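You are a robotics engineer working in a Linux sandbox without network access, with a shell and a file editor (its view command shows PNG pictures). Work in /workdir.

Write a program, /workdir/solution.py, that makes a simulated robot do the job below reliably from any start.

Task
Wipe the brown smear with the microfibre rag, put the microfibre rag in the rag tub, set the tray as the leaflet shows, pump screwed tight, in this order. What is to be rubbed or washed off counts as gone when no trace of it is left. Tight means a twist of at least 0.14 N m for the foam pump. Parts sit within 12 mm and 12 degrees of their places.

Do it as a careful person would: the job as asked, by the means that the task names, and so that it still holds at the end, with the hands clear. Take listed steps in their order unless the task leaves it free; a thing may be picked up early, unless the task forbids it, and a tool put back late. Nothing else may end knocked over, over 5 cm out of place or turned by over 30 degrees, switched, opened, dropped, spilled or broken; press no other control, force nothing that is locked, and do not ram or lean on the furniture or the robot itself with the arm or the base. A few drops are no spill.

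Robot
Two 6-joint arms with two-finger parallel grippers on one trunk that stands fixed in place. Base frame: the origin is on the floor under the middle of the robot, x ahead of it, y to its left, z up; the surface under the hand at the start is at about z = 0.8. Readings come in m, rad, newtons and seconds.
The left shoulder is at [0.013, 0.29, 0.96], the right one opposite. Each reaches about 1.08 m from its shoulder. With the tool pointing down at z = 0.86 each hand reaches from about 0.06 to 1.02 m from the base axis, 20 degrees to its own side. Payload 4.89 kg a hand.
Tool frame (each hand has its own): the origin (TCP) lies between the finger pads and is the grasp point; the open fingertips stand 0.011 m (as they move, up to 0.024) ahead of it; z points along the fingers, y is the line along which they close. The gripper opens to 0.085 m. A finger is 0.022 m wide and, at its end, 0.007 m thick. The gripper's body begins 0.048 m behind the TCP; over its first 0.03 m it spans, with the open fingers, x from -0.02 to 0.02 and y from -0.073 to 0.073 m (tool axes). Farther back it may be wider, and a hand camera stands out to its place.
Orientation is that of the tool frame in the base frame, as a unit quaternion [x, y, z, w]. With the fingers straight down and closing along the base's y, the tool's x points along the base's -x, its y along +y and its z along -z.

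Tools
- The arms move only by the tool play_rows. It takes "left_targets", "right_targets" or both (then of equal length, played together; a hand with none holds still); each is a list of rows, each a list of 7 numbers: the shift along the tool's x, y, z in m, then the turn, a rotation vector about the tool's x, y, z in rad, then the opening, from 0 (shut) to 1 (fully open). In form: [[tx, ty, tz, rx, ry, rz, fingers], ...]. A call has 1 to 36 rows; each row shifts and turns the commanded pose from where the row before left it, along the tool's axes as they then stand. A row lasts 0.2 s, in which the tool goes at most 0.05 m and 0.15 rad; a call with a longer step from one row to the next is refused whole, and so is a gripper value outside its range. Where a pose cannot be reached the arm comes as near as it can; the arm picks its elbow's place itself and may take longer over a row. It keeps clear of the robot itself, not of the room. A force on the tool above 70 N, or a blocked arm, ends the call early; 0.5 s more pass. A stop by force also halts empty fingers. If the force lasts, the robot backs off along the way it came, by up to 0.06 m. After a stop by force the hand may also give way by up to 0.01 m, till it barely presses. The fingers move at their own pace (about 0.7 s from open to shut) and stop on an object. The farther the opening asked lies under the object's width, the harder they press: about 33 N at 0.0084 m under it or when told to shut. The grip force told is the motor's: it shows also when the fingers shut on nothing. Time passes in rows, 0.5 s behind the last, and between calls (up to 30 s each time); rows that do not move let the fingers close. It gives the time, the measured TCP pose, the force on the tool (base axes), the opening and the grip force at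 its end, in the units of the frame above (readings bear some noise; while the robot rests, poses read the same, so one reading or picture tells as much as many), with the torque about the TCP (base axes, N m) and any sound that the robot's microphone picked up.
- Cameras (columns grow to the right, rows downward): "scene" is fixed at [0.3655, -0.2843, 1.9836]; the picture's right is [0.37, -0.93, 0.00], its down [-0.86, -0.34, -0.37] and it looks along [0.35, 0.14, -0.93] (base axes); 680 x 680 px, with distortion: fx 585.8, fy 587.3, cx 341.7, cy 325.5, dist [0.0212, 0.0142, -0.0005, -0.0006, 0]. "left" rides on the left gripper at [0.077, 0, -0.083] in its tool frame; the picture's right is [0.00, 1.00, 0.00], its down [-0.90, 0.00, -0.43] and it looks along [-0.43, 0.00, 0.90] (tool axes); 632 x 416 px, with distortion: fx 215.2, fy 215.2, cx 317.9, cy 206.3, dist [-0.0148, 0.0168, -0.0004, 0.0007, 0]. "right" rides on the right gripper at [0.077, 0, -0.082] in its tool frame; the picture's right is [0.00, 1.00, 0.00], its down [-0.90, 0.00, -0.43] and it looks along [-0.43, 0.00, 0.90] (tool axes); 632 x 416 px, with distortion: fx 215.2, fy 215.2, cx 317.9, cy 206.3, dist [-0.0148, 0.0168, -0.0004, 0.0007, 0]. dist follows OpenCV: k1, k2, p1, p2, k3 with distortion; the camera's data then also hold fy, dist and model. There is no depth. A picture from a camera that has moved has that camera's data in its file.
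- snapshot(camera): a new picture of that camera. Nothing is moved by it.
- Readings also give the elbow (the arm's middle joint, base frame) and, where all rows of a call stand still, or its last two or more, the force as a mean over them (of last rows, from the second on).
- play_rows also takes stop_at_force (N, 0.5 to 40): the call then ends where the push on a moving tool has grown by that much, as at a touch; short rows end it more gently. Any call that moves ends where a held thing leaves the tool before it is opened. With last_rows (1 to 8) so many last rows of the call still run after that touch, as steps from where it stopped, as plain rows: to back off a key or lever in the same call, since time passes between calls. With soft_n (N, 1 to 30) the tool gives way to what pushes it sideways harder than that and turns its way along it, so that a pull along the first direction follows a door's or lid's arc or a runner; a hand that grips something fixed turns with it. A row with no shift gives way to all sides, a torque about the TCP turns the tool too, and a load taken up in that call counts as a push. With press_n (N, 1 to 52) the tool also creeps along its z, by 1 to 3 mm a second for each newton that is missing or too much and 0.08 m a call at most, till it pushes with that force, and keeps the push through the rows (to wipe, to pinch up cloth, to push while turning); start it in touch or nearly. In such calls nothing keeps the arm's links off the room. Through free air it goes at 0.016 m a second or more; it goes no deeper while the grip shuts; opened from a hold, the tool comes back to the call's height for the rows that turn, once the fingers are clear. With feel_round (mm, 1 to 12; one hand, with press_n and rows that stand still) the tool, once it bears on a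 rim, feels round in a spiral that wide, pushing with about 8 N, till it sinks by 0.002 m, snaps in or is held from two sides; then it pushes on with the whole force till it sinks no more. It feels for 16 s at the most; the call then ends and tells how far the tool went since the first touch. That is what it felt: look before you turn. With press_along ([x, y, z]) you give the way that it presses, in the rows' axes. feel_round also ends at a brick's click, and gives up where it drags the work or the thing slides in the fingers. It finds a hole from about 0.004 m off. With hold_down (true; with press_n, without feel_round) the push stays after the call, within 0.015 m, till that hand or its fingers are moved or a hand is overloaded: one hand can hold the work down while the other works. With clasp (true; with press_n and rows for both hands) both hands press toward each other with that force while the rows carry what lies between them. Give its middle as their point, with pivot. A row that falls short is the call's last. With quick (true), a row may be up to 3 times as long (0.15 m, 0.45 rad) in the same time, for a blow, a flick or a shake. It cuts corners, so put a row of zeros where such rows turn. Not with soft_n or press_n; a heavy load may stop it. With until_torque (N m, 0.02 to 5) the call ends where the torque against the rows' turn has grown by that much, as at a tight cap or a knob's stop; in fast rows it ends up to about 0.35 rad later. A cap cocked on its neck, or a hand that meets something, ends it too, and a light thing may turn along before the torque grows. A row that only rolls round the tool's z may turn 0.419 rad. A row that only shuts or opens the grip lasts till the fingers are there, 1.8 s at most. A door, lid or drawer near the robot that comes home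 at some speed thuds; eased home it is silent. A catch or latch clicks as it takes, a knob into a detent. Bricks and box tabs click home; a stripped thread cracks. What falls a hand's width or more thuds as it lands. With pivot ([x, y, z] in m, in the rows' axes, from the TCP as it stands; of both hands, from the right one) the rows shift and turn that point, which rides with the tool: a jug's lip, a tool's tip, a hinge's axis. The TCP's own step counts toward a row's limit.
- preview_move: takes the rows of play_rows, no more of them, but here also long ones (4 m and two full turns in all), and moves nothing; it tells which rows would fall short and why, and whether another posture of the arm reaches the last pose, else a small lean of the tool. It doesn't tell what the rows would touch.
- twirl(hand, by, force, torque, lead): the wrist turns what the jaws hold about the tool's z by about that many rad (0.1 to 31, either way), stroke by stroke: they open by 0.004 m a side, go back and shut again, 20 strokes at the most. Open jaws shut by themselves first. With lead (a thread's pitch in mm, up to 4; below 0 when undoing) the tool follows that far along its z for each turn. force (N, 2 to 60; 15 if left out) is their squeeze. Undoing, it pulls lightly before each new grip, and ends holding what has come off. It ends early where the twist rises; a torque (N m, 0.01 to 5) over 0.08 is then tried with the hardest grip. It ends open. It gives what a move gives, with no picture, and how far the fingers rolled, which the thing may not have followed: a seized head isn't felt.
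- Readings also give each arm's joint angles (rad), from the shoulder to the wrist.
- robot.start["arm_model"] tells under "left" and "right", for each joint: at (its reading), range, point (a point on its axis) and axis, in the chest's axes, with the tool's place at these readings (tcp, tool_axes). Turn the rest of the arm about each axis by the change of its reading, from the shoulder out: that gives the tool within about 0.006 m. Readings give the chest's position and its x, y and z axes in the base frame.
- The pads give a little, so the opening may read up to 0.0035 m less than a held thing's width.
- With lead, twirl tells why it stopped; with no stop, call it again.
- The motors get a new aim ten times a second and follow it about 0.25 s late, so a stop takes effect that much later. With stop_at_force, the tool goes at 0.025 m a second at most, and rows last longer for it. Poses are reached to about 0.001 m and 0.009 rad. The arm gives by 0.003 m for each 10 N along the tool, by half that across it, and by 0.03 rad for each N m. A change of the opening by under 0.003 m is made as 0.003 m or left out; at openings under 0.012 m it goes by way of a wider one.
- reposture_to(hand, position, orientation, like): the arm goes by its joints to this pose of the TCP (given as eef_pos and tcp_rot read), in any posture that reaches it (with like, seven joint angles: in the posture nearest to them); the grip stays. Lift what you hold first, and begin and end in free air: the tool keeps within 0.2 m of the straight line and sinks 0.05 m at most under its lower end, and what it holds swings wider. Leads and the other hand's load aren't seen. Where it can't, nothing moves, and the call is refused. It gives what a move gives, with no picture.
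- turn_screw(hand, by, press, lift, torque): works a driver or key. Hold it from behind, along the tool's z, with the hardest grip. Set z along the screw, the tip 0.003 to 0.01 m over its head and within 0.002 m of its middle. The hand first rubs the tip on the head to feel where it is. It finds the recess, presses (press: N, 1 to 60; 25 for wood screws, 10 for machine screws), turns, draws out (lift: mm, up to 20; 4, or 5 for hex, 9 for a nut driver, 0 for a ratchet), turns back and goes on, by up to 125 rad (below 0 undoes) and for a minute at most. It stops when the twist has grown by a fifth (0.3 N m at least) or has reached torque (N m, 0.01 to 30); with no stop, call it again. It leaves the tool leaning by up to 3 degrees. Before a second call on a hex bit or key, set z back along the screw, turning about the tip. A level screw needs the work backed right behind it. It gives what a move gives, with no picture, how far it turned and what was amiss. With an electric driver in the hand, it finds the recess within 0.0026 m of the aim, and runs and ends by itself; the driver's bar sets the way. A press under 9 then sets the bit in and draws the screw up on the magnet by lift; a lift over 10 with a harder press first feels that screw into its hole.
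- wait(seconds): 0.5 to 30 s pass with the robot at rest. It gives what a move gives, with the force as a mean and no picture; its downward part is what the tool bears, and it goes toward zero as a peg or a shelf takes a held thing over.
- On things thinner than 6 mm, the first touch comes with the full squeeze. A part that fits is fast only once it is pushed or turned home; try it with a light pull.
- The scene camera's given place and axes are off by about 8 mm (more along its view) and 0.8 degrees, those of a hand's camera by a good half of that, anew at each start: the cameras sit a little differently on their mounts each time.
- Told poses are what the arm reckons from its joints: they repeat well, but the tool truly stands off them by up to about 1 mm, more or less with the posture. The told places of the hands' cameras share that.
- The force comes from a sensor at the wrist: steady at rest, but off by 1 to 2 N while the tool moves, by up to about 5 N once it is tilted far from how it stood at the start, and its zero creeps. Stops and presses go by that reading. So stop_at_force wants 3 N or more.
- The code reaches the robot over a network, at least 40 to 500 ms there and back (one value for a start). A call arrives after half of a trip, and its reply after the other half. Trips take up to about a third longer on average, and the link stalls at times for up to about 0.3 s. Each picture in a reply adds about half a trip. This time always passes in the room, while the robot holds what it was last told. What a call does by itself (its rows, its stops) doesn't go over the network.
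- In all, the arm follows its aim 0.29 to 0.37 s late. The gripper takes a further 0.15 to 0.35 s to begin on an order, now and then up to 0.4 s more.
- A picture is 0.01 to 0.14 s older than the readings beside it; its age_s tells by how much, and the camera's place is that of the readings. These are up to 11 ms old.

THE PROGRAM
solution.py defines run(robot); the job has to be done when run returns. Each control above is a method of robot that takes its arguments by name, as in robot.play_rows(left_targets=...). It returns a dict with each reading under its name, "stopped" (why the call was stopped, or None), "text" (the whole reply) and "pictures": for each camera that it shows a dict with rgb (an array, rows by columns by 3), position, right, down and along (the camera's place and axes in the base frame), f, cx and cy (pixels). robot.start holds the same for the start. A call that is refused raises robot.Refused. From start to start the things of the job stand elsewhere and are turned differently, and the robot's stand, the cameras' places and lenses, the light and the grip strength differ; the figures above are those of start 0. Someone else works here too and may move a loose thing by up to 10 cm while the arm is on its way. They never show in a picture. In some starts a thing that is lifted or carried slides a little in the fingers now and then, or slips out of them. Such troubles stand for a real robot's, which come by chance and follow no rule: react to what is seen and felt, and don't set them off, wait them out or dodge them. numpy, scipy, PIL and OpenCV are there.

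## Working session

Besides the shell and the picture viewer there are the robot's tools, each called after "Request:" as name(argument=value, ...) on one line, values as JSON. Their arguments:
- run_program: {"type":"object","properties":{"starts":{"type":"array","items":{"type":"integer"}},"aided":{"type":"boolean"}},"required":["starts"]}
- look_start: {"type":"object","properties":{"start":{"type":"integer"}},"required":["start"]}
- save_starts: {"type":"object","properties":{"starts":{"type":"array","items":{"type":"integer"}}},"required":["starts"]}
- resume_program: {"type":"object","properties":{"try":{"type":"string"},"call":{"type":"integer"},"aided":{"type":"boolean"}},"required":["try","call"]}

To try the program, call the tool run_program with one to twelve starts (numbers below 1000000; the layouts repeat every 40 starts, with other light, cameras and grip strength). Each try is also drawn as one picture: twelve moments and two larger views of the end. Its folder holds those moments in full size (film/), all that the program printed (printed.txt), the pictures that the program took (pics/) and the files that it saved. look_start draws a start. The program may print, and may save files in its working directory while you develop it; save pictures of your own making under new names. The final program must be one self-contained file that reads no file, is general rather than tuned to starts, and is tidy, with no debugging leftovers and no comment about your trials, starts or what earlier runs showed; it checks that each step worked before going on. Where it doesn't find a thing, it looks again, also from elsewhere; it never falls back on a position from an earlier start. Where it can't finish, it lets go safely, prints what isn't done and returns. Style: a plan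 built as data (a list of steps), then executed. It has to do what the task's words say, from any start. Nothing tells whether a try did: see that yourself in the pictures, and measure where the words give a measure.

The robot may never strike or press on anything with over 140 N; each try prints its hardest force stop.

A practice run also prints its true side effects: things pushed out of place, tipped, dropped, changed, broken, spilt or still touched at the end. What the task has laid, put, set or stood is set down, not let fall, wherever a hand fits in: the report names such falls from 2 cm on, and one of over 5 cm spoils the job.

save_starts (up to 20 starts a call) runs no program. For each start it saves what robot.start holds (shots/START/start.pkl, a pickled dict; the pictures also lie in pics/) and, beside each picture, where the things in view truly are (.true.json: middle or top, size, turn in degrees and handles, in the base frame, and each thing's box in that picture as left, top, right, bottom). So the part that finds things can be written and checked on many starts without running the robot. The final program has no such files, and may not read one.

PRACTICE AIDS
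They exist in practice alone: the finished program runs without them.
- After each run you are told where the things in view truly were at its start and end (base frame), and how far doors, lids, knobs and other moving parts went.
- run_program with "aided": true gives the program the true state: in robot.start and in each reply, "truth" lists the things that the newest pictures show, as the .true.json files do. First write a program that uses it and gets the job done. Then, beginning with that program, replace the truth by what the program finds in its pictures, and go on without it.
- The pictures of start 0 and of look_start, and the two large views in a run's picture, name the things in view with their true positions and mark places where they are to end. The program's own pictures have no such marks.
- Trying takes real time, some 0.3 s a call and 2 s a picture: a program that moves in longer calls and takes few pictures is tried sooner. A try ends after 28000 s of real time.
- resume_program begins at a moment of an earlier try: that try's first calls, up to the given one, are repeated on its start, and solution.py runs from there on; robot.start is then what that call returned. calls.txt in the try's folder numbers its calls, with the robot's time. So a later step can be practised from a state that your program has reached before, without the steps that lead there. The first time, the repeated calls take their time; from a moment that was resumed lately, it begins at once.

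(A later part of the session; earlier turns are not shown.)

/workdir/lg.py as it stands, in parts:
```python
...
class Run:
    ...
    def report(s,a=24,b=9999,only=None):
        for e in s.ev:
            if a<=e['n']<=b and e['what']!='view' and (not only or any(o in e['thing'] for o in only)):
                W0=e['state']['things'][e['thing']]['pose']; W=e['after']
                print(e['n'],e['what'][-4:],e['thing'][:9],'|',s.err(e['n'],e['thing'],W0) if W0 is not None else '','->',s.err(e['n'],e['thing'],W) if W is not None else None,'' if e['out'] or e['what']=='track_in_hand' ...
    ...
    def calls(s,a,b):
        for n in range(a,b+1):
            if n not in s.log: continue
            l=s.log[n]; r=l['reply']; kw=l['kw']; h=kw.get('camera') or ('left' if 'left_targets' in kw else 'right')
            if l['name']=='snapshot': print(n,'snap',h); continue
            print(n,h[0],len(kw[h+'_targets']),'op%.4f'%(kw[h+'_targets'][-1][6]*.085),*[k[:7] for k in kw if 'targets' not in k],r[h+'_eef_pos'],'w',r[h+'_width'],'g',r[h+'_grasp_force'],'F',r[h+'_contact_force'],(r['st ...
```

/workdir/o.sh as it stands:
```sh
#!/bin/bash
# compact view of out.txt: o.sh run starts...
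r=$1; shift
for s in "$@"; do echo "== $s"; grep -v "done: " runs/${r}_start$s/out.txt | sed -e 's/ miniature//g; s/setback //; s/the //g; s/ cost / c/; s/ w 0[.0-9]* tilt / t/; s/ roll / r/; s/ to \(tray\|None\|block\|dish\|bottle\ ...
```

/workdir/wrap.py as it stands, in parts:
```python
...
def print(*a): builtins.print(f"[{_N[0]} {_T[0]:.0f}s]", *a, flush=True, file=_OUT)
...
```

```bash
cd /workdir && cat src/e_arms.py src/f_scene.py
```

```text
# ------------------------------------------------------------------ arms

SIDE = {"left": 1.0, "right": -1.0}
UPPER_ARM, FOREARM, WRIST_ASIDE, WRIST_AHEAD, HAND_LENGTH = 0.425, 0.392, 0.134, 0.1, 0.2421
FULL_OPENING, ROLL_LIMIT = 0.085, 3.0
ROW_SHIFT, ROW_TURN, MOST_ROWS = 0.045, 0.14, 36
DOWN = spin("y", np.pi)

# Balls that fill the hand: x, y, z, radius, and the share of a fingertip's place that they add.
FINGER_BALLS = np.array(
    [(x, .004, z, .0045, 1) for x in (-.0068, 0, .0068) for z in (-.0042, -.012, -.02)]
    + [(x * side, y, z, r, share) for side in (-1, 1) for x, y, z, r, share in (
        (.004, .008, -.03, .008, 1), (.004, .016, -.048, .014, 1), (.012, .01, -.058, .009, .5),
        (.004, .041, -.061, .014, .5))]
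    + [(0, .027, -.069, .022, 0), (0, .053, -.069, .022, 0)])
BODY_BALLS = np.array([(0, 0, -.069, .022), (.082, 0, -.094, .027), (.05, 0, -.11, .022), (0, 0, -.1, .043),
                       (0, 0, -.145, .043), (0, 0, -.19, .043), (0, 0, -HAND_LENGTH, .058)])
ARM_RADII = np.repeat([0.062, 0.055, 0.055, 0.05], [4, 7, 2, 1])
BALL_RADII = np.concatenate([FINGER_BALLS[:, 3], FINGER_BALLS[:, 3], BODY_BALLS[:, 3], ARM_RADII])
IN_OWN_PICTURE = slice(2 * len(FINGER_BALLS) + 1)


def other(hand):
    return HANDS[1 - HANDS.index(hand)]


def fingertip(width):
    """How far ahead of the TCP the fingers end at this opening."""
    return np.sqrt(0.0575 ** 2 - (width / 2 - 0.0057) ** 2) - 0.033


def hand_balls(width):
    """The centres of the hand's balls in the tool's frame."""
    tip = np.stack(np.broadcast_arrays(0.0, width / 2, fingertip(width)), -1)
    finger = FINGER_BALLS[:, :3] + FINGER_BALLS[:, 4:] * tip[..., None, :]
    body = np.broadcast_to(BODY_BALLS[:, :3], finger.shape[:-2] + (len(BODY_BALLS), 3))
    return np.concatenate([finger, finger * [1, -1, 1], body], -2)


class Posture:
    """How an arm stands, elbow up, for each of a batch of tool poses.

    `ease` is below 0 where the arm cannot take the pose, and 1 where it is far from all limits.
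    """

    def __init__(self, hand, tools):
        self.side, self.tools = SIDE[hand], tools
        self.shoulder = np.array([0.06, 0.42 * self.side, 0.96])
        self.wrist = tools[..., :3, 3] - HAND_LENGTH * tools[..., :3, 2]
        flat = norm((self.wrist - self.shoulder)[..., :2]).clip(0.15)
        pan = heading(self.wrist - self.shoulder) + self.side * np.arcsin(WRIST_ASIDE / flat)
        self.ahead = np.stack([np.cos(pan), np.sin(pan), 0 * pan], -1)
        self.aside = np.cross(UP, self.ahead)
        sideways = np.einsum("...i,...ij->...j", self.aside, tools[..., :3, :3])
        self.pitch = np.arctan2(-np.sum(self.ahead * tools[..., :3, 2], -1), -tools[..., 2, 2])
        self.roll = np.arctan2(sideways[..., 0], sideways[..., 1])
        self.out = np.sqrt(flat ** 2 - WRIST_ASIDE ** 2) - WRIST_AHEAD * np.cos(self.pitch)
        self.rise = self.wrist[..., 2] - self.shoulder[2] + WRIST_AHEAD * np.sin(self.pitch)
        self.span = np.hypot(self.out, self.rise)
        self.ease = np.minimum.reduce([
            (0.811 - self.span) / 0.03, (flat - 0.25) / 0.05, (ROLL_LIMIT - np.abs(self.roll)) / 0.3,
            (0.95 - np.abs(sideways[..., 2])) / 0.1, (1.5 - np.abs(self.pitch)) / 0.2,
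            (1.4 - np.abs(pan)) / 0.2, (self.wrist[..., 0] - 0.22) / 0.05]).clip(max=1)

    def balls(self, width):
        """The centres of the balls that fill the hand and the arm."""
        cosine = (self.span ** 2 + UPPER_ARM ** 2 - FOREARM ** 2) / (2 * UPPER_ARM * self.span)
        slope = (np.arctan2(self.rise, self.out) + np.arccos(cosine.clip(-1, 1)))[..., None]
        elbow = self.shoulder + UPPER_ARM * (np.cos(slope) * self.ahead + np.sin(slope) * UP)
        end = self.shoulder + self.out[..., None] * self.ahead + self.rise[..., None] * UP
        inward = -self.side * WRIST_ASIDE * self.aside
        arm = ([self.shoulder + inward + (elbow - self.shoulder) * k / 4 for k in range(1, 5)]
               + [elbow + (end - elbow) * k / 6 for k in range(7)]
               + [end + inward / 2, end + inward, (end + inward + self.wrist) / 2])
        return np.concatenate([apply(self.tools, hand_balls(width)), np.stack(arm, -2)], -2)


def paced(way, pace=ROW_SHIFT):
    """Poses along a way, one row apart, from its first to its last."""
    cost = np.r_[0, np.cumsum(np.maximum(norm(np.diff(way[:, :3, 3], axis=0)) / pace,
                                         norm(turn_of(inverse(way[:-1]) @ way[1:])) / ROW_TURN) + 1e-6)]
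    places = np.interp(np.linspace(0, cost[-1], int(cost[-1]) + 2), cost, np.arange(len(way)))
    legs = places.astype(int).clip(max=len(way) - 2)
    return np.array([between(way[k], way[k + 1], [place - k])[0] for k, place in zip(legs, places)])


class Arms:
    """The robot's controls, in terms of poses, with its latest readings."""

    def __init__(self, robot):
        self.robot, self.readings = robot, dict(robot.start)
        self.opening = {hand: min(self.width(hand), FULL_OPENING) for hand in HANDS}
        self.cameras = {}

    def tool(self, hand):
        return pose(self.readings[hand + "_eef_pos"], Rotation.from_quat(self.readings[hand + "_tcp_rot"]).as_rotvec())

    def width(self, hand):
        return self.readings[hand + "_width"]

    def grips(self, hand):
        """Whether something keeps the fingers from the opening that they were asked for."""
        return self.width(hand) > self.opening[hand] + 0.0015

    def torque(self, hand):
        return np.array(self.readings[hand + "_ft_torque"])

    def balls(self, hand):
        return Posture(hand, self.tool(hand)).balls(np.clip(self.width(hand), 0, FULL_OPENING))

    def follow(self, hand, poses, **options):
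        """Play the rows that lead from each pose to the next. Gives why they were stopped, or None."""
        steps = inverse(poses[:-1]) @ poses[1:]
        rows = np.c_[steps[:, :3, 3], turn_of(steps), np.full(len(steps), self.opening[hand] / FULL_OPENING)]
        for k in range(0, len(rows), MOST_ROWS):
            self.readings.update(self.robot.play_rows(**{hand + "_targets": rows[k:k + MOST_ROWS].tolist()}, **options))
            if self.readings["stopped"]:
                return self.readings["stopped"]
        return None

    def go(self, hand, *targets, pace=ROW_SHIFT, **options):
        """Move in straight lines through the target poses."""
        ends = [self.tool(hand), *targets]
        legs = [paced(np.array(pair), pace)[1:] for pair in zip(ends, targets)]
        return self.follow(hand, np.concatenate([ends[:1], *legs]), **options)

    def set_fingers(self, hand, width, rows=1, **options):
        self.opening[hand] = float(np.clip(width, 0.0, FULL_OPENING))
        return self.follow(hand, np.array([np.eye(4)] * (rows + 1)), **options)

    def view(self, hand):
        """Take a picture, in which what the robot hides counts as unseen."""
        self.readings.update(self.robot.snapshot(camera=hand))
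        picture, tool = self.readings["pictures"][hand], self.tool(hand)
        if hand not in self.cameras:
            self.cameras[hand] = Camera(picture, tool)
        return View(self.cameras[hand], picture, tool, np.vstack([
            np.c_[self.balls(hand), BALL_RADII][IN_OWN_PICTURE],
            np.c_[self.balls(other(hand)), BALL_RADII + 0.005]]))


# ------------------------------------------------------------------ the scene

FAR, RAG_SWEEP = 0.04, 0.08
DOUBTFUL, CONVINCING, SMEAR_FITS = 0.0, 0.3, 0.45
HEAD = 0.152 * UP
GRID_STEP = 0.003
GRID = np.stack([*np.meshgrid(np.arange(0.15, 1.4, GRID_STEP), np.arange(-1.05, 0.85, GRID_STEP), indexing="ij")], -1)


class Thing:
    """A thing of the job: where it is believed to be, and what is known of its label.

    It is `lost` when a picture has shown that it is no longer there.
    """

    def __init__(self, name, kind):
        self.name, self.kind, self.model = name, kind, MODELS[kind]
        self.pose, self.lost = None, True
        self.riders = []
        self.reaches = (10, 7, 5, 3, 2, 2) if self.model.reach > 0.1 else (5, 3, 2, 2)
        self.votes = np.zeros(len(ROUND))

    def __str__(self):
        return "the " + self.name

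    @property
    def middle(self):
        return self.model.middle(self.pose)

    @property
    def upright(self):
        return lean(self.pose) < 0.35

    def move_to(self, where):
        """Believe the thing, with all that rides on it, to have been moved to a new pose."""
        for rider in self.riders:
            rider.move_to(where @ inverse(self.pose) @ rider.pose)
        self.pose, self.lost = where, False

    def play(self, views=1):
        """The motions by which the believed pose may be wrong.

        Things slide and turn where they rest. The pump may lie anyhow, but that takes two views to tell.
        """
        if self.kind == "pump" and views > 1:
            return freedom(0.004, [0.1, 0.1, 0], self.pose[:3, :3])
        turns = self.model.symmetry > 1 or self.model.reach > 0.1 or not self.upright
        return freedom([0.004, 0.004, 0], [0, 0, turns * min(0.15, 0.006 / self.model.reach)])

    def find_front(self, evidence):
        """Add what the views show of the label or nozzle to what was seen before, and turn the pose to it."""
        if not self.model.label and self.kind != "pump":
            return
        for entry in evidence:
            votes = (label_votes if self.model.label else nozzle_votes)(entry, self.pose)
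            self.votes = self.votes + votes * (0.2 / norm(entry.view.eye - self.middle)) ** 2
        turn = front_of(self.votes)[0] - np.pi
        self.pose, self.votes = self.pose @ spin("z", turn), np.roll(self.votes, -round(turn / ROUND[1]))


class Scene:
    """All that is known of the counter and the things on it."""

    def __init__(self, kinds):
        self.things = {name: Thing(name, kind) for name, kind in kinds.items()}
        self.low, self.high = np.array([0.2, -1.0]), np.array([1.2, 0.8])
        self.smear = np.zeros((0, 2))

    def __getitem__(self, name):
        return self.things[name]

    def known(self, but=()):
        return [thing for thing in self.things.values() if thing.pose is not None and thing not in but]

    def on_counter(self, points, inset=0.0):
        x, y = points[..., 0], points[..., 1]
        return (x > self.low[0] + inset) & (x < self.high[0] - inset) & (y > self.low[1] + inset) & (y < self.high[1] - inset)

    def gaps(self, centres, radii, but=()):
        """For each set of balls, how far it stays from the counter, the walls and each thing."""
        found = [centres[..., 2] - COUNTER, self.high[0] - centres[..., 0], self.high[1] - centres[..., 1]]
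        found = [(gap - radii).min(-1) for gap in found]
        for thing in self.known(but):
            gap = np.broadcast_to(radii + FAR, centres.shape[:-1]).copy()
            near = norm(centres - thing.middle) < thing.model.reach + gap
            local = apply(inverse(thing.pose), centres[near])
            gap[near] = np.min([part.distance(local) for part in thing.model.solids], axis=0)
            found.append((gap - radii).min(-1))
        return np.stack(found, -1).clip(max=FAR)

    def plan_view(self, views, picture, level=COUNTER, but=None):
        """The mean over the views of `picture(view)` at the grid's points, where it is seen."""
        points = np.concatenate([GRID, np.full(GRID.shape[:2] + (1,), level)], -1)
        screens = [] if but is None else [(part, thing.pose) for thing in self.known(but) for part in thing.model.solids]
        total, weight = 0.0, 1e-3
        for view in views:
            pixels = view.project(points)
            seen = sampled((~(view.unseen | covered(view, screens, 3))).astype(np.float32), pixels) > 0.99
            seen = seen / norm(points - view.eye) ** 3
            total, weight = total + seen * sampled(picture(view), pixels), weight + seen
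        return total / weight, weight > 0.1

    def patch_of(self, views, paints, level, but):
        """The grid's points in the largest patch that has these paints."""
        chance = self.plan_view(views, lambda view: view.chance(paints), level, but)[0]
        inside = (chance > 0.4) & self.on_counter(GRID, 0.02)
        inside = cv2.morphologyEx(inside.astype(np.uint8), cv2.MORPH_OPEN, np.ones((3, 3)))
        count, patches = cv2.connectedComponents(cv2.dilate(inside, np.ones((5, 5))))
        sizes = np.bincount(patches[inside > 0], minlength=count + 1)
        return GRID[(patches == sizes.argmax()) & (inside > 0)]

    def locate_smear(self, views):
        """Lay the smear's outline where the counter is darker within it than round it. Gives how well it fits."""
        dark, seen = self.plan_view(views, lambda view: view.shade.clip(0, 0.4) * view.chance(GROUND), but=())
        shape = cv2.fillConvexPoly(np.zeros((81, 81), np.float32), (SMEAR_OUTLINE[:, ::-1] / GRID_STEP + 40.5).astype(np.int32), 1)
        rim = cv2.dilate(shape, np.ones((13, 13))) - shape
        fit = cv2.filter2D((dark / 0.2 - 1) * (seen & self.on_counter(GRID, 0.04)), -1, shape / shape.sum() - rim / rim.sum())
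        centre = GRID.reshape(-1, 2)[fit.argmax()]
        if fit.max() > SMEAR_FITS:
            self.smear = centre + (np.argwhere(shape) - 40) * GRID_STEP
        return fit.max()

    def traces(self, view):
        """The points on and round the smear's place that look darker than the counter next to them."""
        shade = view.shade.clip(0)
        spots = cv2.morphologyEx(shade, cv2.MORPH_TOPHAT, np.ones((35, 35))) > 0.11
        spots &= ~(view.unseen | covered(view, [(part, thing.pose) for thing in self.known() for part in thing.model.solids], 5))
        spots = cv2.morphologyEx(spots.astype(np.uint8), cv2.MORPH_OPEN, np.ones((2, 3)))
        points = view.on_level(view.camera.pixels[spots > 0], COUNTER)[:, :2]
        return points[cdist(points, self.smear[::3]).min(1) < 0.008]

    def measure_counter(self, views):
        """Find the counter's four edges; walls stand at the far one and the left one."""
        rises = np.zeros((2,) + GRID.shape[:2])
        for view in views:
            light, seen = self.plan_view([view], lambda view: np.ascontiguousarray(view.tone[..., 2]))
            seen = cv2.erode(seen.astype(np.uint8), np.ones((5, 5)))
            rises += seen * np.clip(np.gradient(blurred(light, 1.0)), -0.04, 0.04)
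        for axis, places, splits in ((0, GRID[:, 0, 0], (0.5, 1.0)), (1, GRID[0, :, 1], (-0.6, 0.45))):
            rise = rises[axis].sum(1 - axis)
            self.low[axis] = places[np.argmax(rise * (places < splits[0]))]
            self.high[axis] = places[np.argmin(rise * (places > splits[1]))]

    def agreement(self, thing, view):
        """How well a view from near and above bears out the believed pose, and how much of the thing it would show."""
        pixel, sight = view.project(thing.middle), view.eye - thing.middle
        if norm(sight) > min(0.5, 2 * sight[2]) or np.any((pixel < 0) | (pixel > view.camera.shape[::-1])):
            return 0.0, 0.0
        return np.ravel(scores(self.evidence(thing, [view]), thing.pose[None]))

    def review(self, view, but=()):
        """Check the things against a new view, and follow those that were moved."""
        for thing in self.known(but):
            score, sight = self.agreement(thing, view)
            if sight > 0.6 and (thing.lost or score < DOUBTFUL and backing(self.evidence(thing, [view]), thing.pose) < UNBACKED):
                self.track(thing, view)

    def locate(self, thing, views, tumbled=False):
        """Search the views for a thing, and say whether it is found."""
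        where, score = self.search(thing, views, tumbled=tumbled)
        if score > CONVINCING / 2:
            starts = [where] + [thing.pose] * (thing.pose is not None)
            thing.move_to(where)
            evidence = self.evidence(thing, views)
            where, backed = best_fit(evidence, starts, thing.play(len(views)), thing.reaches)
            thing.move_to(where)
            thing.lost, thing.votes = score < CONVINCING and backed < UNBACKED, np.zeros(len(ROUND))
            thing.find_front(evidence)
        return not thing.lost

    def evidence(self, thing, views, anywhere=False):
        """The views' evidence of a thing, less what other things would hide of it there, or anywhere."""
        def hides(part, where, eye):
            middle = (where @ part.middle)[:3, 3]
            return anywhere or (norm(middle - eye) < norm(thing.middle - eye)
                                and apply(where, part.corners)[:, 2].max() > thing.middle[2])

        parts = [(part, rival.pose) for rival in self.known([thing, self["tray"]]) if not rival.lost
                 for part in rival.model.solids]
        found = []
        for view in views:
            masked = covered(view, [entry for entry in parts if hides(*entry, view.eye)])
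            if anywhere:
                masked |= ~self.on_counter(view.on_level(view.camera.pixels, COUNTER))
            found.append(Evidence(view, thing.model, masked, 0.3 * anywhere))
        return found

    def plausible(self, thing, poses):
        """Whether the thing would be on the counter in these poses, and not inside another."""
        middles = thing.model.middle(poses)
        if thing.name == "leaflet":
            return self.on_counter(middles) & (poses[:, 0, 0] > 0.85) & (poses[:, 0, 3] > self["tray"].middle[0])
        return self.on_counter(middles) & (self.gaps(middles[:, None], 0.005, [thing, self["tray"]]).min(-1) > 0)

    def search(self, thing, views, within=np.inf, tumbled=False):
        """Look for a thing in the views, within a distance of where it was. Gives its pose and score."""
        model, evidence = thing.model, self.evidence(thing, views, anywhere=True)
        tumbled |= thing.name == "pump"

        def allowed(poses):
            near = thing.pose is None or norm((model.middle(poses) - thing.middle)[:, :2]) < within
            return self.plausible(thing, poses) & near

        rests = model.rests if tumbled else model.rests[:1]
        poses = np.concatenate([proposals(entry, rests, COUNTER, 3000 // len(views)) for entry in evidence])
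        poses = poses[allowed(poses)]
        if not len(poses):
            return None, -1.0
        size = 0.004 + 0.08 * model.reach
        where = climb(evidence, poses[::1 + len(poses) // 800], freedom([size, size, 0], [0, 0, 0.3]), allowed)
        tray = self["tray"]
        if thing is not tray and norm((model.middle(where) - tray.middle)[:2]) < 0.14:
            where = shift(z=TRAY_FLOOR) @ where
        if thing.name == "pump" and len(views) > 1:
            head = where[:3, :3] @ HEAD + where[:3, 3]
            heads = head + np.multiply.outer(np.linspace(-0.03, 0.1, 14), views[-1].eye - head)[:, None]
            turns = Rotation.random(150, rng=RANDOM).as_rotvec()
            poses = np.concatenate([[where], (pose(heads, turns) @ pose(-HEAD)).reshape(-1, 4, 4)])
            where = climb(evidence, poses, freedom(0.005, 0.2), lambda p: model.lowest(p) > COUNTER - 0.004, 9)
        return where, scores(evidence, where[None])[0][0]

    def track(self, thing, view):
        """Follow a thing that should be about where it was, and say whether it is still known."""
        evidence, start = self.evidence(thing, [view]), thing.pose
        if scores(evidence, start[None])[1] < 0.15 or (thing.lost and thing.kind == "pump"):
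            return not thing.lost

        def starts():
            yield start
            yield climb(evidence, start[None].repeat(6, 0), 2 * thing.play())
            where, score = self.search(thing, [view], within=0.14)
            if score > CONVINCING:
                yield marks_aligned([view], where) if thing.name == "tray" else where

        where, backed = best_fit(evidence, starts(), thing.play(), thing.reaches, 0.2 * (not thing.lost))
        moved = norm(thing.model.middle(where) - thing.middle)
        thing.lost = backed < (WELL_BACKED if thing.lost or moved > 0.012 else UNBACKED)
        if not thing.lost:
            if moved > 0.012:
                print(f"{thing} is {moved:.3f} m from where it was")
                thing.move_to(where)
                thing.lost, thing.votes = thing.kind == "pump", np.zeros(len(ROUND))
            thing.pose = where
            thing.find_front(evidence)
        return not thing.lost

    def track_in_hand(self, thing, view):
        """Measure how a held thing sits. It is only taken to have slid or turned where that fits clearly better."""
        evidence, axes, reaches = [Evidence(view, thing.model)], view.tool[:3, :3], (6, 4, 3, 2)
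        where, backed = best_fit(evidence, [thing.pose], freedom([0.0015, 0.0015, 0], 0), reaches)
        slides = RANDOM.normal(size=(24, 6)) @ freedom([0.006, 0, 0.006], [0, 0.15, 0], axes).T
        slides *= np.linspace(0, 1.5, len(slides))[:, None]
        starts = nudged(thing.pose, slides, apply(inverse(thing.pose), view.tool[None, :3, 3])[0])
        play = freedom([0.002, 0.0006, 0.002], [0.005, 0.03, 0.005], axes)
        slid, better = best_fit(evidence, starts, play, reaches, 0.2)
        if max(backed, better) > UNBACKED:
            thing.move_to(slid if better > backed + 0.07 * (thing.kind != "pump") else where)
            thing.find_front(evidence)
```

```bash
cd /workdir && W=4000 ./o.sh 018 0 4 5 3
```

```text
== 0
[26] take right cover left c0.36 t0 r-0.2>None; [40] take left cover left c0.16 t0 r0.2>None; [85] take bottle right c0.40 t10 r-2.4>tray; [103] take pump right c1.70 t28 r-1.6>bottle; [159] pump is tight after 9.5 rad, under a twist of 0.30 N m; [165] take dish right c0.78 t10 r-0.5>tray; [179] take soap right c1.08 t10 r-0.2>dish; [194] take right glass left c0.87 t20 r2.3>tray; [208] take left glass left c1.20 t30 r2.8>tray; [222] take right cover left c0.84 t20 r2.5>right glass; [236] take left cover left c0.34 t0 r2.5>left glass; [245] left cover has caught 0.014 m above its place; [249] left cover has caught 0.013 m above its place; [255] left cover has caught 0.015 m above its place; [260] left cover has caught 0.014 m above its place x6; [286] (put left cover in its place): left cover will not go down into its place; [286] (put left cover in its place): left cover cannot be set down there as it is held x3; [286] (put block in its place): left cover cannot be set down there as it is held x4; [286] (put orange in its place): left cover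 cannot be set down there as it is held x4; [286] (put blue in its place): left cover cannot be set down there as it is held x4; [286] (put pink in its place): left cover cannot be set down there as it is held x4; [286] (check tray): left cover cannot be set down there as it is held x4; [286] (clear hands): left cover cannot be set down there as it is held x4; [286] NOT DONE ['put left cover in its place', 'put block in its place', 'put orange in its place', 'put blue in its place', 'put pink in its place', 'check tray', 'clear hands'] real 1220 cpu 56
== 4
[26] take right cover left c0.23 t0 r-0.2>None; [40] take left cover left c0.15 t0 r-0.7>None; [86] take bottle right c0.22 t0 r-1.8>tray; [106] take pump right c1.65 t27 r0.5>bottle; [153] pump is tight after 9.4 rad, under a twist of 0.27 N m; [159] take dish right c0.83 t10 r1.5>tray; [163] (put dish in its place): dish was not gripped: stopped in row 13 (right hand): force on tool changed by as much as was asked; commanded pose now lies on row's line, as far along as tool got; [165] take dish right c0.67 t10 r1.5>tray; [169] (put dish in its place): dish was not gripped: stopped in row 13 (right hand): force on tool changed by as much as was asked; commanded pose now lies on row's line, as far along as tool got; [171] take dish right c0.67 t10 r1.5>tray; [175] (put dish in its place): dish was not gripped: stopped in row 14 (right hand): force on tool changed by as much as was asked; commanded pose now lies on row's line, as far along as tool got; [177] take dish right c0.67 t10 r1.5>tray; [181] (put dish in its place): dish was not gripped: stopped in row 13 (right hand): force on tool changed by as much as was asked; commanded pose now lies on row's line, as far along as tool got; [183] take dish right c0.67 t10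 r1.5>tray; [187] (put soap in its place): dish was not gripped: stopped in row 14 (right hand): force on tool changed by as much as was asked; commanded pose now lies on row's line, as far along as tool got; [189] take dish right c0.67 t10 r1.5>tray; [193] (put soap in its place): dish was not gripped: stopped in row 14 (right hand): force on tool changed by as much as was asked; commanded pose now lies on row's line, as far along as tool got; [195] take dish right c0.67 t10 r1.5>tray; [199] (put soap in its place): dish was not gripped: stopped in row 13 (right hand): force on tool changed by as much as was asked; commanded pose now lies on row's line, as far along as tool got; [201] take dish right c0.67 t10 r1.5>tray; [205] (put soap in its place): dish was not gripped: stopped in row 14 (right hand): force on tool changed by as much as was asked; commanded pose now lies on row's line, as far along as tool got; [208] take right glass left c0.16 t0 r-0.1>tray; [222] take left glass left c0.56 t10 r0.5>tray; [228] STOPPED stopped in row 4 (left hand): held thing left tool; commanded pose is now measured one; [228] (put left glass in its place): left glass has slipped out of fingers; [236] take left glass left c2.33 t23 r2.2>tray; [250] take right cover left c0.29 t0 r2.6>right glass; [264] take left cover left c0.35 t0 r2.6>left glass; [279] take block right c0.15 t0 r-0.1>tray; [297] take orange right c0.08 t0 r1.7>block; [311] dish is 0.077 m from where it was; [315] take blue right c0.10 t0 r1.7>block; [331] take pink right c0.33 t0 r-1.5>block; [347] (check tray): there is no way to grip dish; [353] take pump right c3.11 t1 r2.7>bottle; [360] (check tray): bottle is not where it was; [375] take pump right c3.11 t1 r2.7>bottle; [387] (check tray): there is no way to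 grip dish x2; [392] NOT DONE ['put dish in its place', 'put soap in its place', 'check tray'] real 1495 cpu 79
== 5
[14] (find things): tray is not to be seen; [42] take right cover left c0.20 t0 r-0.1>None; [56] take left cover left c0.17 t0 r0.0>None; [102] take bottle right c0.47 t10 r-2.1>tray; [120] take pump right c1.69 t28 r-0.5>bottle; [126] STOPPED stopped in row 4 (right hand): held thing left tool; commanded pose is now measured one; [126] (put pump in bottle): pump has slipped out of fingers; [132] take pump right c2.16 t34 r-0.5>bottle; [180] pump is tight after 9.5 rad, under a twist of 0.31 N m; [189] take dish right c0.63 t0 r2.3>tray; [203] take soap right c1.11 t0 r-0.9>dish; [218] take right glass left c0.17 t0 r-0.2>tray; [232] take left glass left c0.16 t0 r-0.3>tray; [246] take right cover left c0.28 t0 r-0.2>right glass; [255] right cover has caught 0.011 m above its place; [259] right cover has caught 0.015 m above its place x2; [268] right cover has caught 0.014 m above its place x6; [294] (put right cover in its place): right cover will not go down into its place; [294] (put right cover in its place): right cover cannot be set down there as it is held x3; [294] (put left cover in its place): right cover cannot be set down there as it is held x4; [294] (put block in its place): right cover cannot be set down there as it is held x4; [294] (put orange in its place): right cover cannot be set down there as it is held x4; [294] (put blue in its place): right cover cannot be set down there as it is held x4; [294] (put pink in its place): right cover cannot be set down there as it is held x4; [294] (check tray): right cover cannot be set down there as it is held x4; [294] (clear hands): right cover cannot be set down there as it is held x4; [294] NOT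 DONE ['put right cover in its place', 'put left cover in its place', 'put block in its place', 'put orange in its place', 'put blue in its place', 'put pink in its place', 'check tray', 'clear hands'] real 1230 cpu 65
== 3
[26] take right cover left c0.25 t0 r-0.1>None; [95] take bottle right c0.09 t0 r0.3>tray; [113] take pump right c2.60 t15 r1.4>None; [131] take pump right c2.08 t43 r1.6>bottle; [181] pump is tight after 9.4 rad, under a twist of 0.26 N m; [186] take dish right c0.88 t10 r-0.7>tray; [200] take soap right c1.10 t10 r0.3>dish; [215] take right glass left c0.20 t0 r-0.2>tray; [229] take left glass left c1.22 t30 r-2.7>tray; [243] take right cover left c0.26 t0 r-2.4>right glass; [257] take left cover left c0.32 t0 r-1.3>left glass; [261] (put left cover in its place): left cover was not gripped: stopped in row 13 (left hand): force on tool changed by as much as was asked; commanded pose now lies on row's line, as far along as tool got; [263] left cover is 0.062 m from where it was; [265] take left cover left c0.21 t0 r-1.3>left glass; [280] take block right c0.19 t0 r-0.0>tray; [297] take orange right c0.19 t0 r-0.3>block; [313] take blue right c0.09 t0 r-1.9>block; [329] take pink right c0.54 t10 r0.1>block; [346] NOT DONE [] real 1341 cpu 68
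```

```bash
cd /workdir && cat lg.py; cat src/b_models.py
```

```text
"""log tools: R=Run('015_start0'); R.view(n); R.scene(state); R.report(); R.show([...])"""
import dev,pickle,sys,glob,os,cv2,numpy as np,types
from util import grid,save
C=dev.core()
def rgb(v): return np.clip(v.colour**.7*170,0,255).astype(np.uint8)
class Run:
    def __init__(s,name):
        s.name=name; s.d=pickle.load(open(f'/workdir/runs/{name}/log.pkl','rb')); s.log={l['n']:l for l in s.d['log']}; s.ev=s.d['ev']; s.cams={}
    def reply(s,n):
        o={}
        for k in sorted(s.log):
            if k<=n: o.update(s.log[k]['reply'])
        return o
    def pic(s,n):
        l=s.log[n]; h=l['kw']['camera']; ns=[k for k in sorted(s.log) if s.log[k]['name']=='snapshot']
        if n<min(e['n'] for e in s.ev): return Run(s.d['resume'][0]).pic(n)
        f=sorted(glob.glob(f'/workdir/runs/{s.name}/pics/*.png'),key=lambda f:int(os.path.basename(f).split('_')[0]))[ns.index(n)-len(ns)]; assert h in f
        return h,dict(l['cam'][h],rgb=cv2.imread(f)[...,::-1].copy())
    def view(s,n):
        h,p=s.pic(n); r=types.SimpleNamespace(start=s.reply(n),snapshot=lambda camera:dict(pictures={camera:p})); A=C.Arms(r)
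        c=A.cameras[h]=s.cams.get(h) or C.Camera(p,A.tool(h)); s.cams[h]=c; vars(c).update(s.d['end']['cams'][h]); v=A.view(h); v.n=n; v.hand=h; return v
    def scene(s,st):
        sc=C.Scene(C.KINDS)
        for k,d in st['things'].items():
            t=sc[k]; t.pose,t.lost,t.votes,t.riders=d['pose'],d['lost'],d['votes'],[sc[r] for r in d['riders']]
        sc.low,sc.high,sc.smear=st['low'],st['high'],st['smear']; return sc
    def state(s,n):
        """beliefs after all that followed call n"""
        e=[e for e in s.ev if e['n']>n]; return e[0]['state'] if e else s.d['end']
    def at(s,n): return [e for e in s.ev if e['n']==n and e['what']=='view'][0]['state']
    def truth(s,n,kind,near):
        ts=[dev.true_pose(C,t) for t in s.reply(n).get('truth') or [] if dev.KIND.get(t['name'])==kind]
        m=C.MODELS[kind]; return min(ts,key=lambda T:C.norm(m.middle(T)-m.middle(near))) if ts else None
    def err(s,n,name,W):
        k=C.KINDS[name]; m=C.MODELS[k]; T=s.truth(n,k,W)
        if T is None: return '?'
        d=(m.middle(W)-m.middle(T))*1000; return f"{d[0]:.1f},{d[1]:.1f},{d[2]:.1f} {np.degrees(m.error(W,T)[1]):.0f}d"+(f" lean{np.degrees(C.lean(W)):.0f}/{np.degrees(C.lean(T)):.0f}" if max(C.lean(W),C.lean(T))>.02 else '')
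    def report(s,a=24,b=9999,only=None):
        for e in s.ev:
            if a<=e['n']<=b and e['what']!='view' and (not only or any(o in e['thing'] for o in only)):
                W0=e['state']['things'][e['thing']]['pose']; W=e['after']
                print(e['n'],e['what'][-4:],e['thing'][:9],'|',s.err(e['n'],e['thing'],W0) if W0 is not None else '','->',s.err(e['n'],e['thing'],W) if W is not None else None,'' if e['out'] or e['what']=='track_in_hand' else 'LOST')
    def draw(s,n,cls=False,before=False,k=1,names=None,crop=(0,340,66,566)):
        v=s.view(n); sc=s.scene(s.at(n) if before else s.state(n)); im=cv2.resize(dev.classmap(v) if cls else rgb(v),None,fx=k,fy=k,interpolation=cv2.INTER_CUBIC)
        for t in sc.known():
            if names is not None and t.name not in names or ((t.middle-v.eye)@v.pose[:3,2]<.03): continue
            for part,pts,_ in C.outline(v,t.model,t.pose):
                for a in (v.project(C.apply(t.pose,pts))+.5)*k-.5:
                    if 0<=a[0]<im.shape[1] and 0<=a[1]<im.shape[0]: im[int(a[1]+.5)-(k>1):int(a[1]+.5)+1,int(a[0]+.5)-(k>1):int(a[0]+.5)+1]=(255,0,255) if t.lost else (255,0,0)
        im=np.ascontiguousarray(im[int(crop[0]*k):int(crop[1]*k),int(crop[2]*k):int(crop[3]*k)]); cv2.putText(im,f'{s.name[9:]}:{n}',(4,16),0,.55,(255,255,0),2); return im
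    def calls(s,a,b):
        for n in range(a,b+1):
            if n not in s.log: continue
            l=s.log[n]; r=l['reply']; kw=l['kw']; h=kw.get('camera') or ('left' if 'left_targets' in kw else 'right')
            if l['name']=='snapshot': print(n,'snap',h); continue
            print(n,h[0],len(kw[h+'_targets']),'op%.4f'%(kw[h+'_targets'][-1][6]*.085),*[k[:7] for k in kw if 'targets' not in k],r[h+'_eef_pos'],'w',r[h+'_width'],'g',r[h+'_grasp_force'],'F',r[h+'_contact_force'],(r['stopped'] or '')[:70])


# ------------------------------------------------------------------ models

class Part:
    """A convex solid: a rectangle of half sides `core`, grown by the radii of a profile (z, r).

    The role is "solid", "bulk" (solid, but without a clear outline), "patch" (printed on a
    face) or "line" (a thin printed outline). A solid with a `wall` is hollow along its z.
    """

    def __init__(self, paints, profile, core=(0.0, 0.0), at=None, role="solid", wall=0.0):
        self.paints, self.role, self.wall = tuple(paints.split()), role, wall
        self.flat = role in ("patch", "line")
        at = np.eye(4) if at is None else at
        heights, radii = np.array(profile, float).T
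        self.core, self.radius = np.array(core, float), radii.max()
        self.middle = at @ shift(z=(heights.min() + heights.max()) / 2)
        self.half_height = np.ptp(heights) / 2
        count = 4 * int(1 + 45 * np.sqrt(self.radius))
        angle = (np.arange(count) + 0.5) * 2 * np.pi / count
        ring = np.stack([np.cos(angle), np.sin(angle)], -1) / (1 - (np.pi / count) ** 2 / 3)
        self.corners = apply(at, np.vstack(
            [np.c_[np.sign(ring) * self.core + r * ring, np.full(count, z)] for z, r in profile]))
        self.hull = ConvexHull(self.corners)
        self.planes = np.unique(self.hull.equations.round(6), axis=0)

    def holds(self, points):
        return np.max(points @ self.planes[:, :3].T + self.planes[:, 3], axis=1) < 2e-5

    def distance(self, points):
        """How far the points lie outside the part, taken at its greatest radius throughout."""
        local = np.abs((points - self.middle[:3, 3]) @ self.middle[:3, :3])
        x, y = (local[:, :2] - self.core).T
        side = np.hypot(x.clip(0), y.clip(0)) + np.maximum(x, y).clip(max=0) - self.radius
        if self.wall:
            side = np.maximum(side, -side - self.wall)
        end = local[:, 2] - self.half_height
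        return np.hypot(side.clip(0), end.clip(0)) + np.maximum(side, end).clip(max=0)

    def screens(self, eye, points, depth, margin=3e-4):
        """Whether the sight lines to the points, drawn out `depth` times, pass through the part."""
        height = self.planes[:, :3] @ eye + self.planes[:, 3] - margin
        rate = (points - eye) @ self.planes[:, :3].T
        cut = -height / np.where(np.abs(rate) < 1e-9, 1e-9, rate)
        return np.where(rate < 0, cut, 0.0).max(1) < np.where(rate >= 0, cut, np.inf).min(1).clip(max=depth)

    def samples(self, count):
        """Points spread over the surface, and their normals."""
        triangles, normals = self.corners[self.hull.simplices], self.hull.equations[:, :3]
        order = np.argsort(normals[:, 2].round(1) * 100 + heading(normals))
        areas = np.cumsum(norm(np.cross(triangles[:, 1] - triangles[:, 0], triangles[:, 2] - triangles[:, 0]))[order])
        chosen = order[np.searchsorted(areas, (np.arange(count) + 0.5) / count * areas[-1])]
        return np.einsum("nk,nkj->nj", RANDOM.dirichlet(np.ones(3), count), triangles[chosen]), normals[chosen]


def box(paints, low, high, at=None, role="solid"):
    low, high = np.array(low), np.array(high)
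    at = (np.eye(4) if at is None else at) @ shift(*(low + high)[:2] / 2)
    return Part(paints, [(low[2], 4e-4), (high[2], 4e-4)], (high - low)[:2] / 2 - 4e-4, at, role)


def patch(paints, z, radius, x=0.0, y=0.0, core=(0.0, 0.0), role="patch"):
    return Part(paints, [(z - 1e-4, radius), (z + 1e-4, radius)], core, shift(x, y), role)


class Model:
    """A kind of thing, with its origin under its middle and its z up.

    `key` is the paint that gives it away, `symmetry` the number of turns about z in which it
    looks the same (0 for a round thing), and `rests` the ways it can lie other than upright.
    Its front is its -x side; a `label` (radius, lower edge, upper edge) is wrapped round that.
    """

    def __init__(self, key, parts, symmetry=0, rests=(), label=None, count=220):
        self.key, self.parts, self.symmetry, self.label = key, parts, symmetry, label
        self.solids = [part for part in parts if not part.flat]
        self.corners = np.vstack([part.corners for part in self.solids])
        self.corners = self.corners[ConvexHull(self.corners).vertices]
        self.centre = (self.corners.min(0) + self.corners.max(0)) / 2
        self.reach = norm(self.corners - self.centre).max()
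        self.height = self.corners[:, 2].max()
        self.rests = np.array([self.grounded(rest, 0.0) for rest in (np.eye(4), *rests)])
        painted = [part for part in parts if part.role != "line"]
        self.coats = sorted({part.paints for part in painted})
        shares = np.array([part.hull.area for part in painted]) ** 0.6
        samples = []
        for k, part in enumerate(painted):
            points, normals = part.samples(int(count * shares[k] / shares.sum()) + 2)
            keep = normals @ part.middle[:3, 2] > (0.5 if part.flat else -2)
            for other in painted[k + 1:] if part.flat else painted:
                keep &= ~other.holds(points) | (other is part)
            if label and "label" not in part.paints:
                keep &= (points[:, 2] < label[1]) | (points[:, 2] > label[2])
            samples.append((points[keep], normals[keep], np.full(keep.sum(), self.coats.index(part.paints))))
        self.points, self.normals, self.coat_of = (np.concatenate(column) for column in zip(*samples))
        self.halo_normals = directions(160)
        heights = self.halo_normals @ self.corners.T
        extremes = self.corners[heights.argmax(1)]
        blend = np.exp((heights - heights.max(1, keepdims=True)) / (0.25 * self.reach))
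        rims = blend @ self.corners / blend.sum(1, keepdims=True)
        self.halo = rims + (heights.max(1) + 0.006 - np.sum(rims * self.halo_normals, 1))[:, None] * self.halo_normals
        self.shell = np.vstack([np.unique(extremes[::2], axis=0), self.points[::len(self.points) // 40 + 1]])

    def lowest(self, poses):
        return (poses[..., 2, :3] @ self.corners.T).min(-1) + poses[..., 2, 3]

    def grounded(self, poses, level):
        """The poses raised or lowered till the thing touches the height `level`."""
        return shift(z=level - self.lowest(poses)) @ poses

    def middle(self, poses):
        return poses[..., :3, :3] @ self.centre + poses[..., :3, 3]

    def alike(self, where):
        """The poses in which the thing would look as it does in this one."""
        return where @ spin("z", np.linspace(0, 2 * np.pi, self.symmetry or 24, endpoint=False))

    def error(self, where, goal):
        """The distance and the angle by which a pose misses a goal, leaving symmetry aside."""
        turns = turn_of(inverse(self.alike(goal)) @ where)
        angle = norm(turns).min() if self.symmetry else lean(inverse(goal) @ where)
        return norm(self.middle(where) - self.middle(goal)), angle


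LYING = spin("y", np.pi / 2)
HOLE_PITCH, HOLE_FLOOR, TRAY_FLOOR, DISH_FLOOR = 0.04, 0.005, 0.004, 0.004
LABEL_SPAN, NOZZLE_SPAN, NOZZLE_HEIGHT = np.radians(112), np.radians(9), 0.158
BOTTLE_MARK, GLASS_MARK, BLOCK_MARK = (.0848, 0.0), (.0176, .089), (-.0794, 0.0)
SMEAR_OUTLINE = np.array([(.025, .084), (.045, .045), (.048, -.005), (.028, -.06), (-.015, -.087),
                          (-.043, -.08), (-.052, -.045), (-.04, .01), (-.012, .058)])


def miniature(paint):
    return Model(paint, [Part(paint, [(0, .0125), (.002, .0134), (.06, .0134), (.065, .0105)]),
                         Part("white card", [(.066, .01), (.082, .01)])],
                 symmetry=1, rests=[LYING], label=(.0135, .025, .057), count=200)


MODELS = {
    "tray": Model("brown", [
        Part("brown", [(0, .145), (.022, .1536)], wall=.015),
        Part("brown", [(0, .14), (TRAY_FLOOR, .14)], role="bulk"),
        patch("gold", TRAY_FLOOR, .0302, *BOTTLE_MARK, role="line"),
        patch("gold", TRAY_FLOOR, .0302, *GLASS_MARK, role="line"),
        patch("gold", TRAY_FLOOR, .0302, GLASS_MARK[0], -GLASS_MARK[1], role="line"),
        patch("gold", TRAY_FLOOR, .004, core=(.0268, .0385), role="line"),
        patch("gold", TRAY_FLOOR, .004, *BLOCK_MARK, core=(.0202, .0612), role="line")], symmetry=1, count=400),
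    "tub": Model("blue", [
        Part("blue", [(0, .008), (.044, .015)], (.099, .059), wall=.007),
        Part("blue", [(0, .008), (.004, .008)], (.099, .059), role="bulk")], symmetry=2, count=400),
    "leaflet": Model("white", [
        box("white", (0, -.211, 0), (.003, .211, .309), spin("y", 0.515)),
        box("white card steel counter", (.006, -.211, 0), (.19, .211, .002), role="bulk"),
        box("white card steel counter", (0, -.211, 0), (.002, .211, .268), shift(.188) @ spin("y", -0.13), "bulk")],
        symmetry=1, count=900),
    "stand": Model("steel", [box("steel white card murk", low, high) for low, high in (
        ((-.0245, -.0275, .099), (.0245, .0275, .102)), ((-.0245, -.0275, 0), (.0245, -.0245, .102)),
        ((-.0245, .0245, 0), (.0245, .0275, .102)), ((-.0295, -.0295, 0), (.0295, .0295, .003)))], symmetry=2),
    "bottle": Model("green", [
        Part("green label", [(0, .0247), (.003, .027), (.087, .027), (.0964, .0246), (.1056, .015)]),
        Part("green", [(.1056, .0141), (.1245, .0141)], wall=.003)],
        symmetry=1, rests=[LYING], label=(.027, .016, .078)),
    "pump": Model("mint", [
        Part("tube glass", [(0, .0022), (.07, .0022)]),
        Part("white card", [(.069, .004), (.078, .009), (.093, .009)]),
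        Part("white card", [(.093, .0183), (.1145, .0183), (.119, .012)]),
        Part("white card", [(.119, .0063), (.137, .0063)]),
        Part("mint", [(.137, .0103), (.151, .0115)]),
        Part("mint", [(.151, .0115), (.157, .0157), (.162, .0145), (.165, .009)]),
        Part("mint", [(-.0345, .004), (-.01, .005)], at=shift(z=NOZZLE_HEIGHT) @ LYING)],
        symmetry=1, rests=[spin("y", np.radians(-78)), spin("x", np.radians(93)), spin("x", np.radians(-93))]),
    "dish": Model("teal", [
        Part("teal", [(0, .006), (.014, .009), (.016, .008)], (.0185, .03), wall=.004),
        Part("teal", [(0, .005), (DISH_FLOOR, .005)], (.0185, .03), role="bulk")], symmetry=2, count=300),
    "soap": Model("yellow", [
        Part("yellow", [(0, .0015), (.0013, .0045), (.0045, .0058), (.017, .0058), (.0205, .0045), (.0218, .0015)],
             (.013, .024))], symmetry=2, rests=[LYING], count=140),
    "glass": Model("glass", [Part("glass murk tube", [(0, .0223), (.085, .0258)], wall=.003)], rests=[spin("y", 1.53)]),
    "cover": Model("leaf", [
        Part("card white", [(0, .029), (.016, .029)], role="bulk"),
        patch("card white", .016, .029), patch("leaf", .0162, .0079),
        patch("leaf", .0162, .0177, role="line")]),
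    "block": Model("wood", [box("wood", (-.021, -.0625, 0), (.021, .0625, .024))]
                   + [patch("hole wood brown black", .024, .0142, y=k * HOLE_PITCH) for k in (-1, 0, 1)],
                   symmetry=2, rests=[LYING], count=300),
    "orange": miniature("orange"), "blue": miniature("blue"), "pink": miniature("pink"),
}
OPEN_PADS = Model("black", [
    Part("black steel murk", profile, core, shift(z=z) @ spin("x", side * np.pi / 2), role)
    for side in (-1, 1) for profile, core, z, role in (
        ([(.0426, .005), (.0496, .005)], (.006, .015), -.0094, "solid"),
        ([(.047, .001), (.06, .001)], (.012, .02), -.012, "bulk"),
        ([(.04, .001), (.06, .001)], (.014, .01), -.033, "bulk"))], count=8)
```

```bash
cd /workdir && export OMP_NUM_THREADS=1 && python -c "
from lg import *
R=Run('018_start0'); R.report(205,262,['left']); R.calls(236,256)
print()
R=Run('018_start5'); R.report(215,270,['right']); R.calls(246,260)
"
```

```text
208 rack left glas | -0.7,0.2,-0.5 0d -> 0.0,-0.4,-0.5 0d 
213 hand left glas | -0.3,-0.4,0.4 0d -> -0.1,-0.2,0.4 0d 
215 hand left glas | -1.1,-0.5,0.9 0d -> -1.1,-0.4,0.9 0d 
220 rack left glas | -1.2,-0.8,-0.5 0d -> -0.5,-0.4,-0.5 0d 
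236 rack left cove | 0.2,-0.8,0.0 0d -> -0.1,-0.5,0.0 0d 
241 hand left cove | 0.2,0.6,-0.9 0d -> -0.5,0.2,-0.9 0d 
243 hand left cove | -0.5,-0.0,-0.8 0d -> -0.5,0.0,-0.8 0d 
243 rack left glas | -0.5,-0.4,-0.5 0d -> 0.7,0.1,-0.5 0d 
247 hand left cove | -1.0,-0.3,0.0 0d -> -0.9,-0.3,0.0 0d 
247 rack left glas | 0.7,0.1,-0.5 0d -> 0.9,-0.1,-0.5 0d 
251 hand left cove | -0.8,0.3,-0.6 0d -> 0.5,0.6,0.1 7d lean7/0 
251 rack left glas | 0.9,-0.1,-0.5 0d -> 0.7,0.2,-0.5 0d 
253 hand left cove | 1.4,0.7,-0.7 0d -> 1.3,0.7,0.2 3d lean3/0 
253 rack left glas | 0.7,0.2,-0.5 0d -> 0.8,0.3,-0.5 0d 
258 hand left cove | 0.8,0.3,1.1 0d -> -0.2,0.0,0.1 4d lean4/0 
258 rack left glas | 0.8,0.3,-0.5 0d -> 0.9,-0.1,-0.5 0d 
236 snap left
237 l 3 op0.0840 [0.5332, 0.2228, 0.888] w 0.0836 g 0.1 F [-0.1, -0.1, 0.5] 
238 l 13 op0.0840 stop_at [0.5335, 0.2224, 0.8232] w 0.0836 g 0.1 F [-0.3, 0.1, 0.0] 
239 l 1 op0.0540 [0.5335, 0.2224, 0.8232] w 0.058 g 12.1 F [-0.3, 0.1, 0.1] 
240 l 3 op0.0540 [0.5332, 0.2226, 0.8632] w 0.058 g 11.3 F [-0.2, -0.2, -0.4] 
241 snap left
242 l 13 op0.0540 [0.7163, -0.0618, 0.9363] w 0.058 g 11.8 F [-0.4, 0.1, 0.2] 
243 snap left
244 l 3 op0.0540 [0.7181, -0.0599, 0.9201] w 0.058 g 11.9 F [-0.3, 0.2, 0.4] 
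245 l 13 op0.0540 stop_at [0.7176, -0.06, 0.9119] w 0.058 g 12.0 F [-0.5, -0.2, 0.9] stopped in row 6 (left hand): the force on the tool changed by as much
246 l 2 op0.0540 [0.7178, -0.0612, 0.9371] w 0.058 g 11.7 F [-0.4, -0.1, -0.6] 
247 snap left
248 l 3 op0.0540 [0.7189, -0.061, 0.9202] w 0.058 g 12.0 F [0.4, 0.0, 0.0] 
249 l 13 op0.0540 stop_at [0.72, -0.0605, 0.9112] w 0.058 g 11.2 F [-0.1, 0.0, -0.5] stopped in row 7 (left hand): the force on the tool changed by as much
250 l 2 op0.0540 [0.7189, -0.0605, 0.9375] w 0.058 g 10.7 F [-0.2, 0.1, -0.5] 
251 snap left
252 l 1 op0.0540 [0.7151, -0.062, 0.9355] w 0.058 g 11.8 F [-0.2, -0.4, -0.4] 
253 snap left
254 l 3 op0.0540 [0.7118, -0.0615, 0.9185] w 0.058 g 11.6 F [-0.4, -0.4, 0.2] 
255 l 13 op0.0540 stop_at [0.7118, -0.0619, 0.911] w 0.0576 g 12.0 F [-0.3, -0.5, -0.4] stopped in row 6 (left hand): the force on the tool changed by as much
256 l 2 op0.0540 [0.7122, -0.0608, 0.9351] w 0.0576 g 10.9 F [0.2, -0.4, -0.9] 

218 rack right gla | -0.7,-0.1,-0.5 0d -> -0.1,-0.3,-0.5 0d 
223 hand right gla | 0.5,0.2,-1.3 0d -> 0.5,0.3,-0.2 0d 
225 hand right gla | 0.4,-0.7,0.2 0d -> 0.1,-0.6,0.2 0d 
230 rack right gla | 1.0,0.1,-0.5 0d -> 0.3,-0.2,-0.5 0d 
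246 rack right cov | 0.5,-0.9,0.0 0d -> 0.1,-0.5,0.0 0d 
251 hand right cov | 0.4,0.6,-1.1 0d -> 1.3,0.5,-1.1 0d 
253 hand right cov | 0.5,-0.8,-1.6 0d -> 1.1,-1.0,-1.6 0d 
253 rack right gla | 0.3,-0.2,-0.5 0d -> -0.5,0.0,-0.5 0d 
257 hand right cov | 2.1,-1.1,-1.1 0d -> -0.4,0.1,2.0 4d lean4/0 
257 rack right gla | -0.5,0.0,-0.5 0d -> -0.6,0.1,-0.5 0d 
262 hand right cov | -0.9,-0.2,1.6 0d -> 0.4,-0.7,0.8 2d lean2/0 
262 rack right gla | -0.6,0.1,-0.5 0d -> -0.5,-0.2,-0.5 0d 
266 hand right cov | 0.8,-0.1,0.7 0d -> 0.7,-0.1,0.7 0d 
266 rack right gla | -0.5,-0.2,-0.5 0d -> -0.7,-0.1,-0.5 0d 
246 snap left
247 l 3 op0.0840 [0.4131, 0.2223, 0.8884] w 0.084 g 0.1 F [0.0, -0.3, 0.0] 
248 l 14 op0.0840 stop_at [0.4135, 0.2224, 0.8221] w 0.084 g 0.1 F [-0.4, -0.2, 0.3] 
249 l 1 op0.0540 [0.4136, 0.2224, 0.8221] w 0.058 g 17.6 F [0.0, -0.2, 0.2] 
250 l 3 op0.0540 [0.4134, 0.2226, 0.862] w 0.058 g 17.9 F [0.1, -0.1, -0.9] 
251 snap left
252 l 15 op0.0540 [0.5778, -0.1973, 0.9375] w 0.0575 g 16.5 F [-0.2, -0.1, -0.1] 
253 snap left
254 l 3 op0.0540 [0.5751, -0.1953, 0.9197] w 0.0575 g 16.0 F [-0.3, 0.0, -0.1] 
255 l 13 op0.0540 stop_at [0.5748, -0.1962, 0.9093] w 0.0575 g 15.3 F [0.0, 0.1, -0.4] stopped in row 7 (left hand): the force on the tool changed by as much
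256 l 2 op0.0540 [0.5748, -0.1964, 0.938] w 0.0575 g 15.4 F [0.0, -0.2, -0.7] 
257 snap left
258 l 3 op0.0540 [0.5806, -0.1978, 0.9165] w 0.0575 g 15.3 F [-0.2, 0.4, 0.0] 
259 l 13 op0.0540 stop_at [0.5805, -0.198, 0.9098] w 0.0573 g 15.7 F [-0.2, 0.2, 0.8] stopped in row 5 (left hand): the force on the tool changed by as much
260 l 2 op0.0540 [0.581, -0.197, 0.9346] w 0.0573 g 15.1 F [0.5, 0.4, -1.0] 
```

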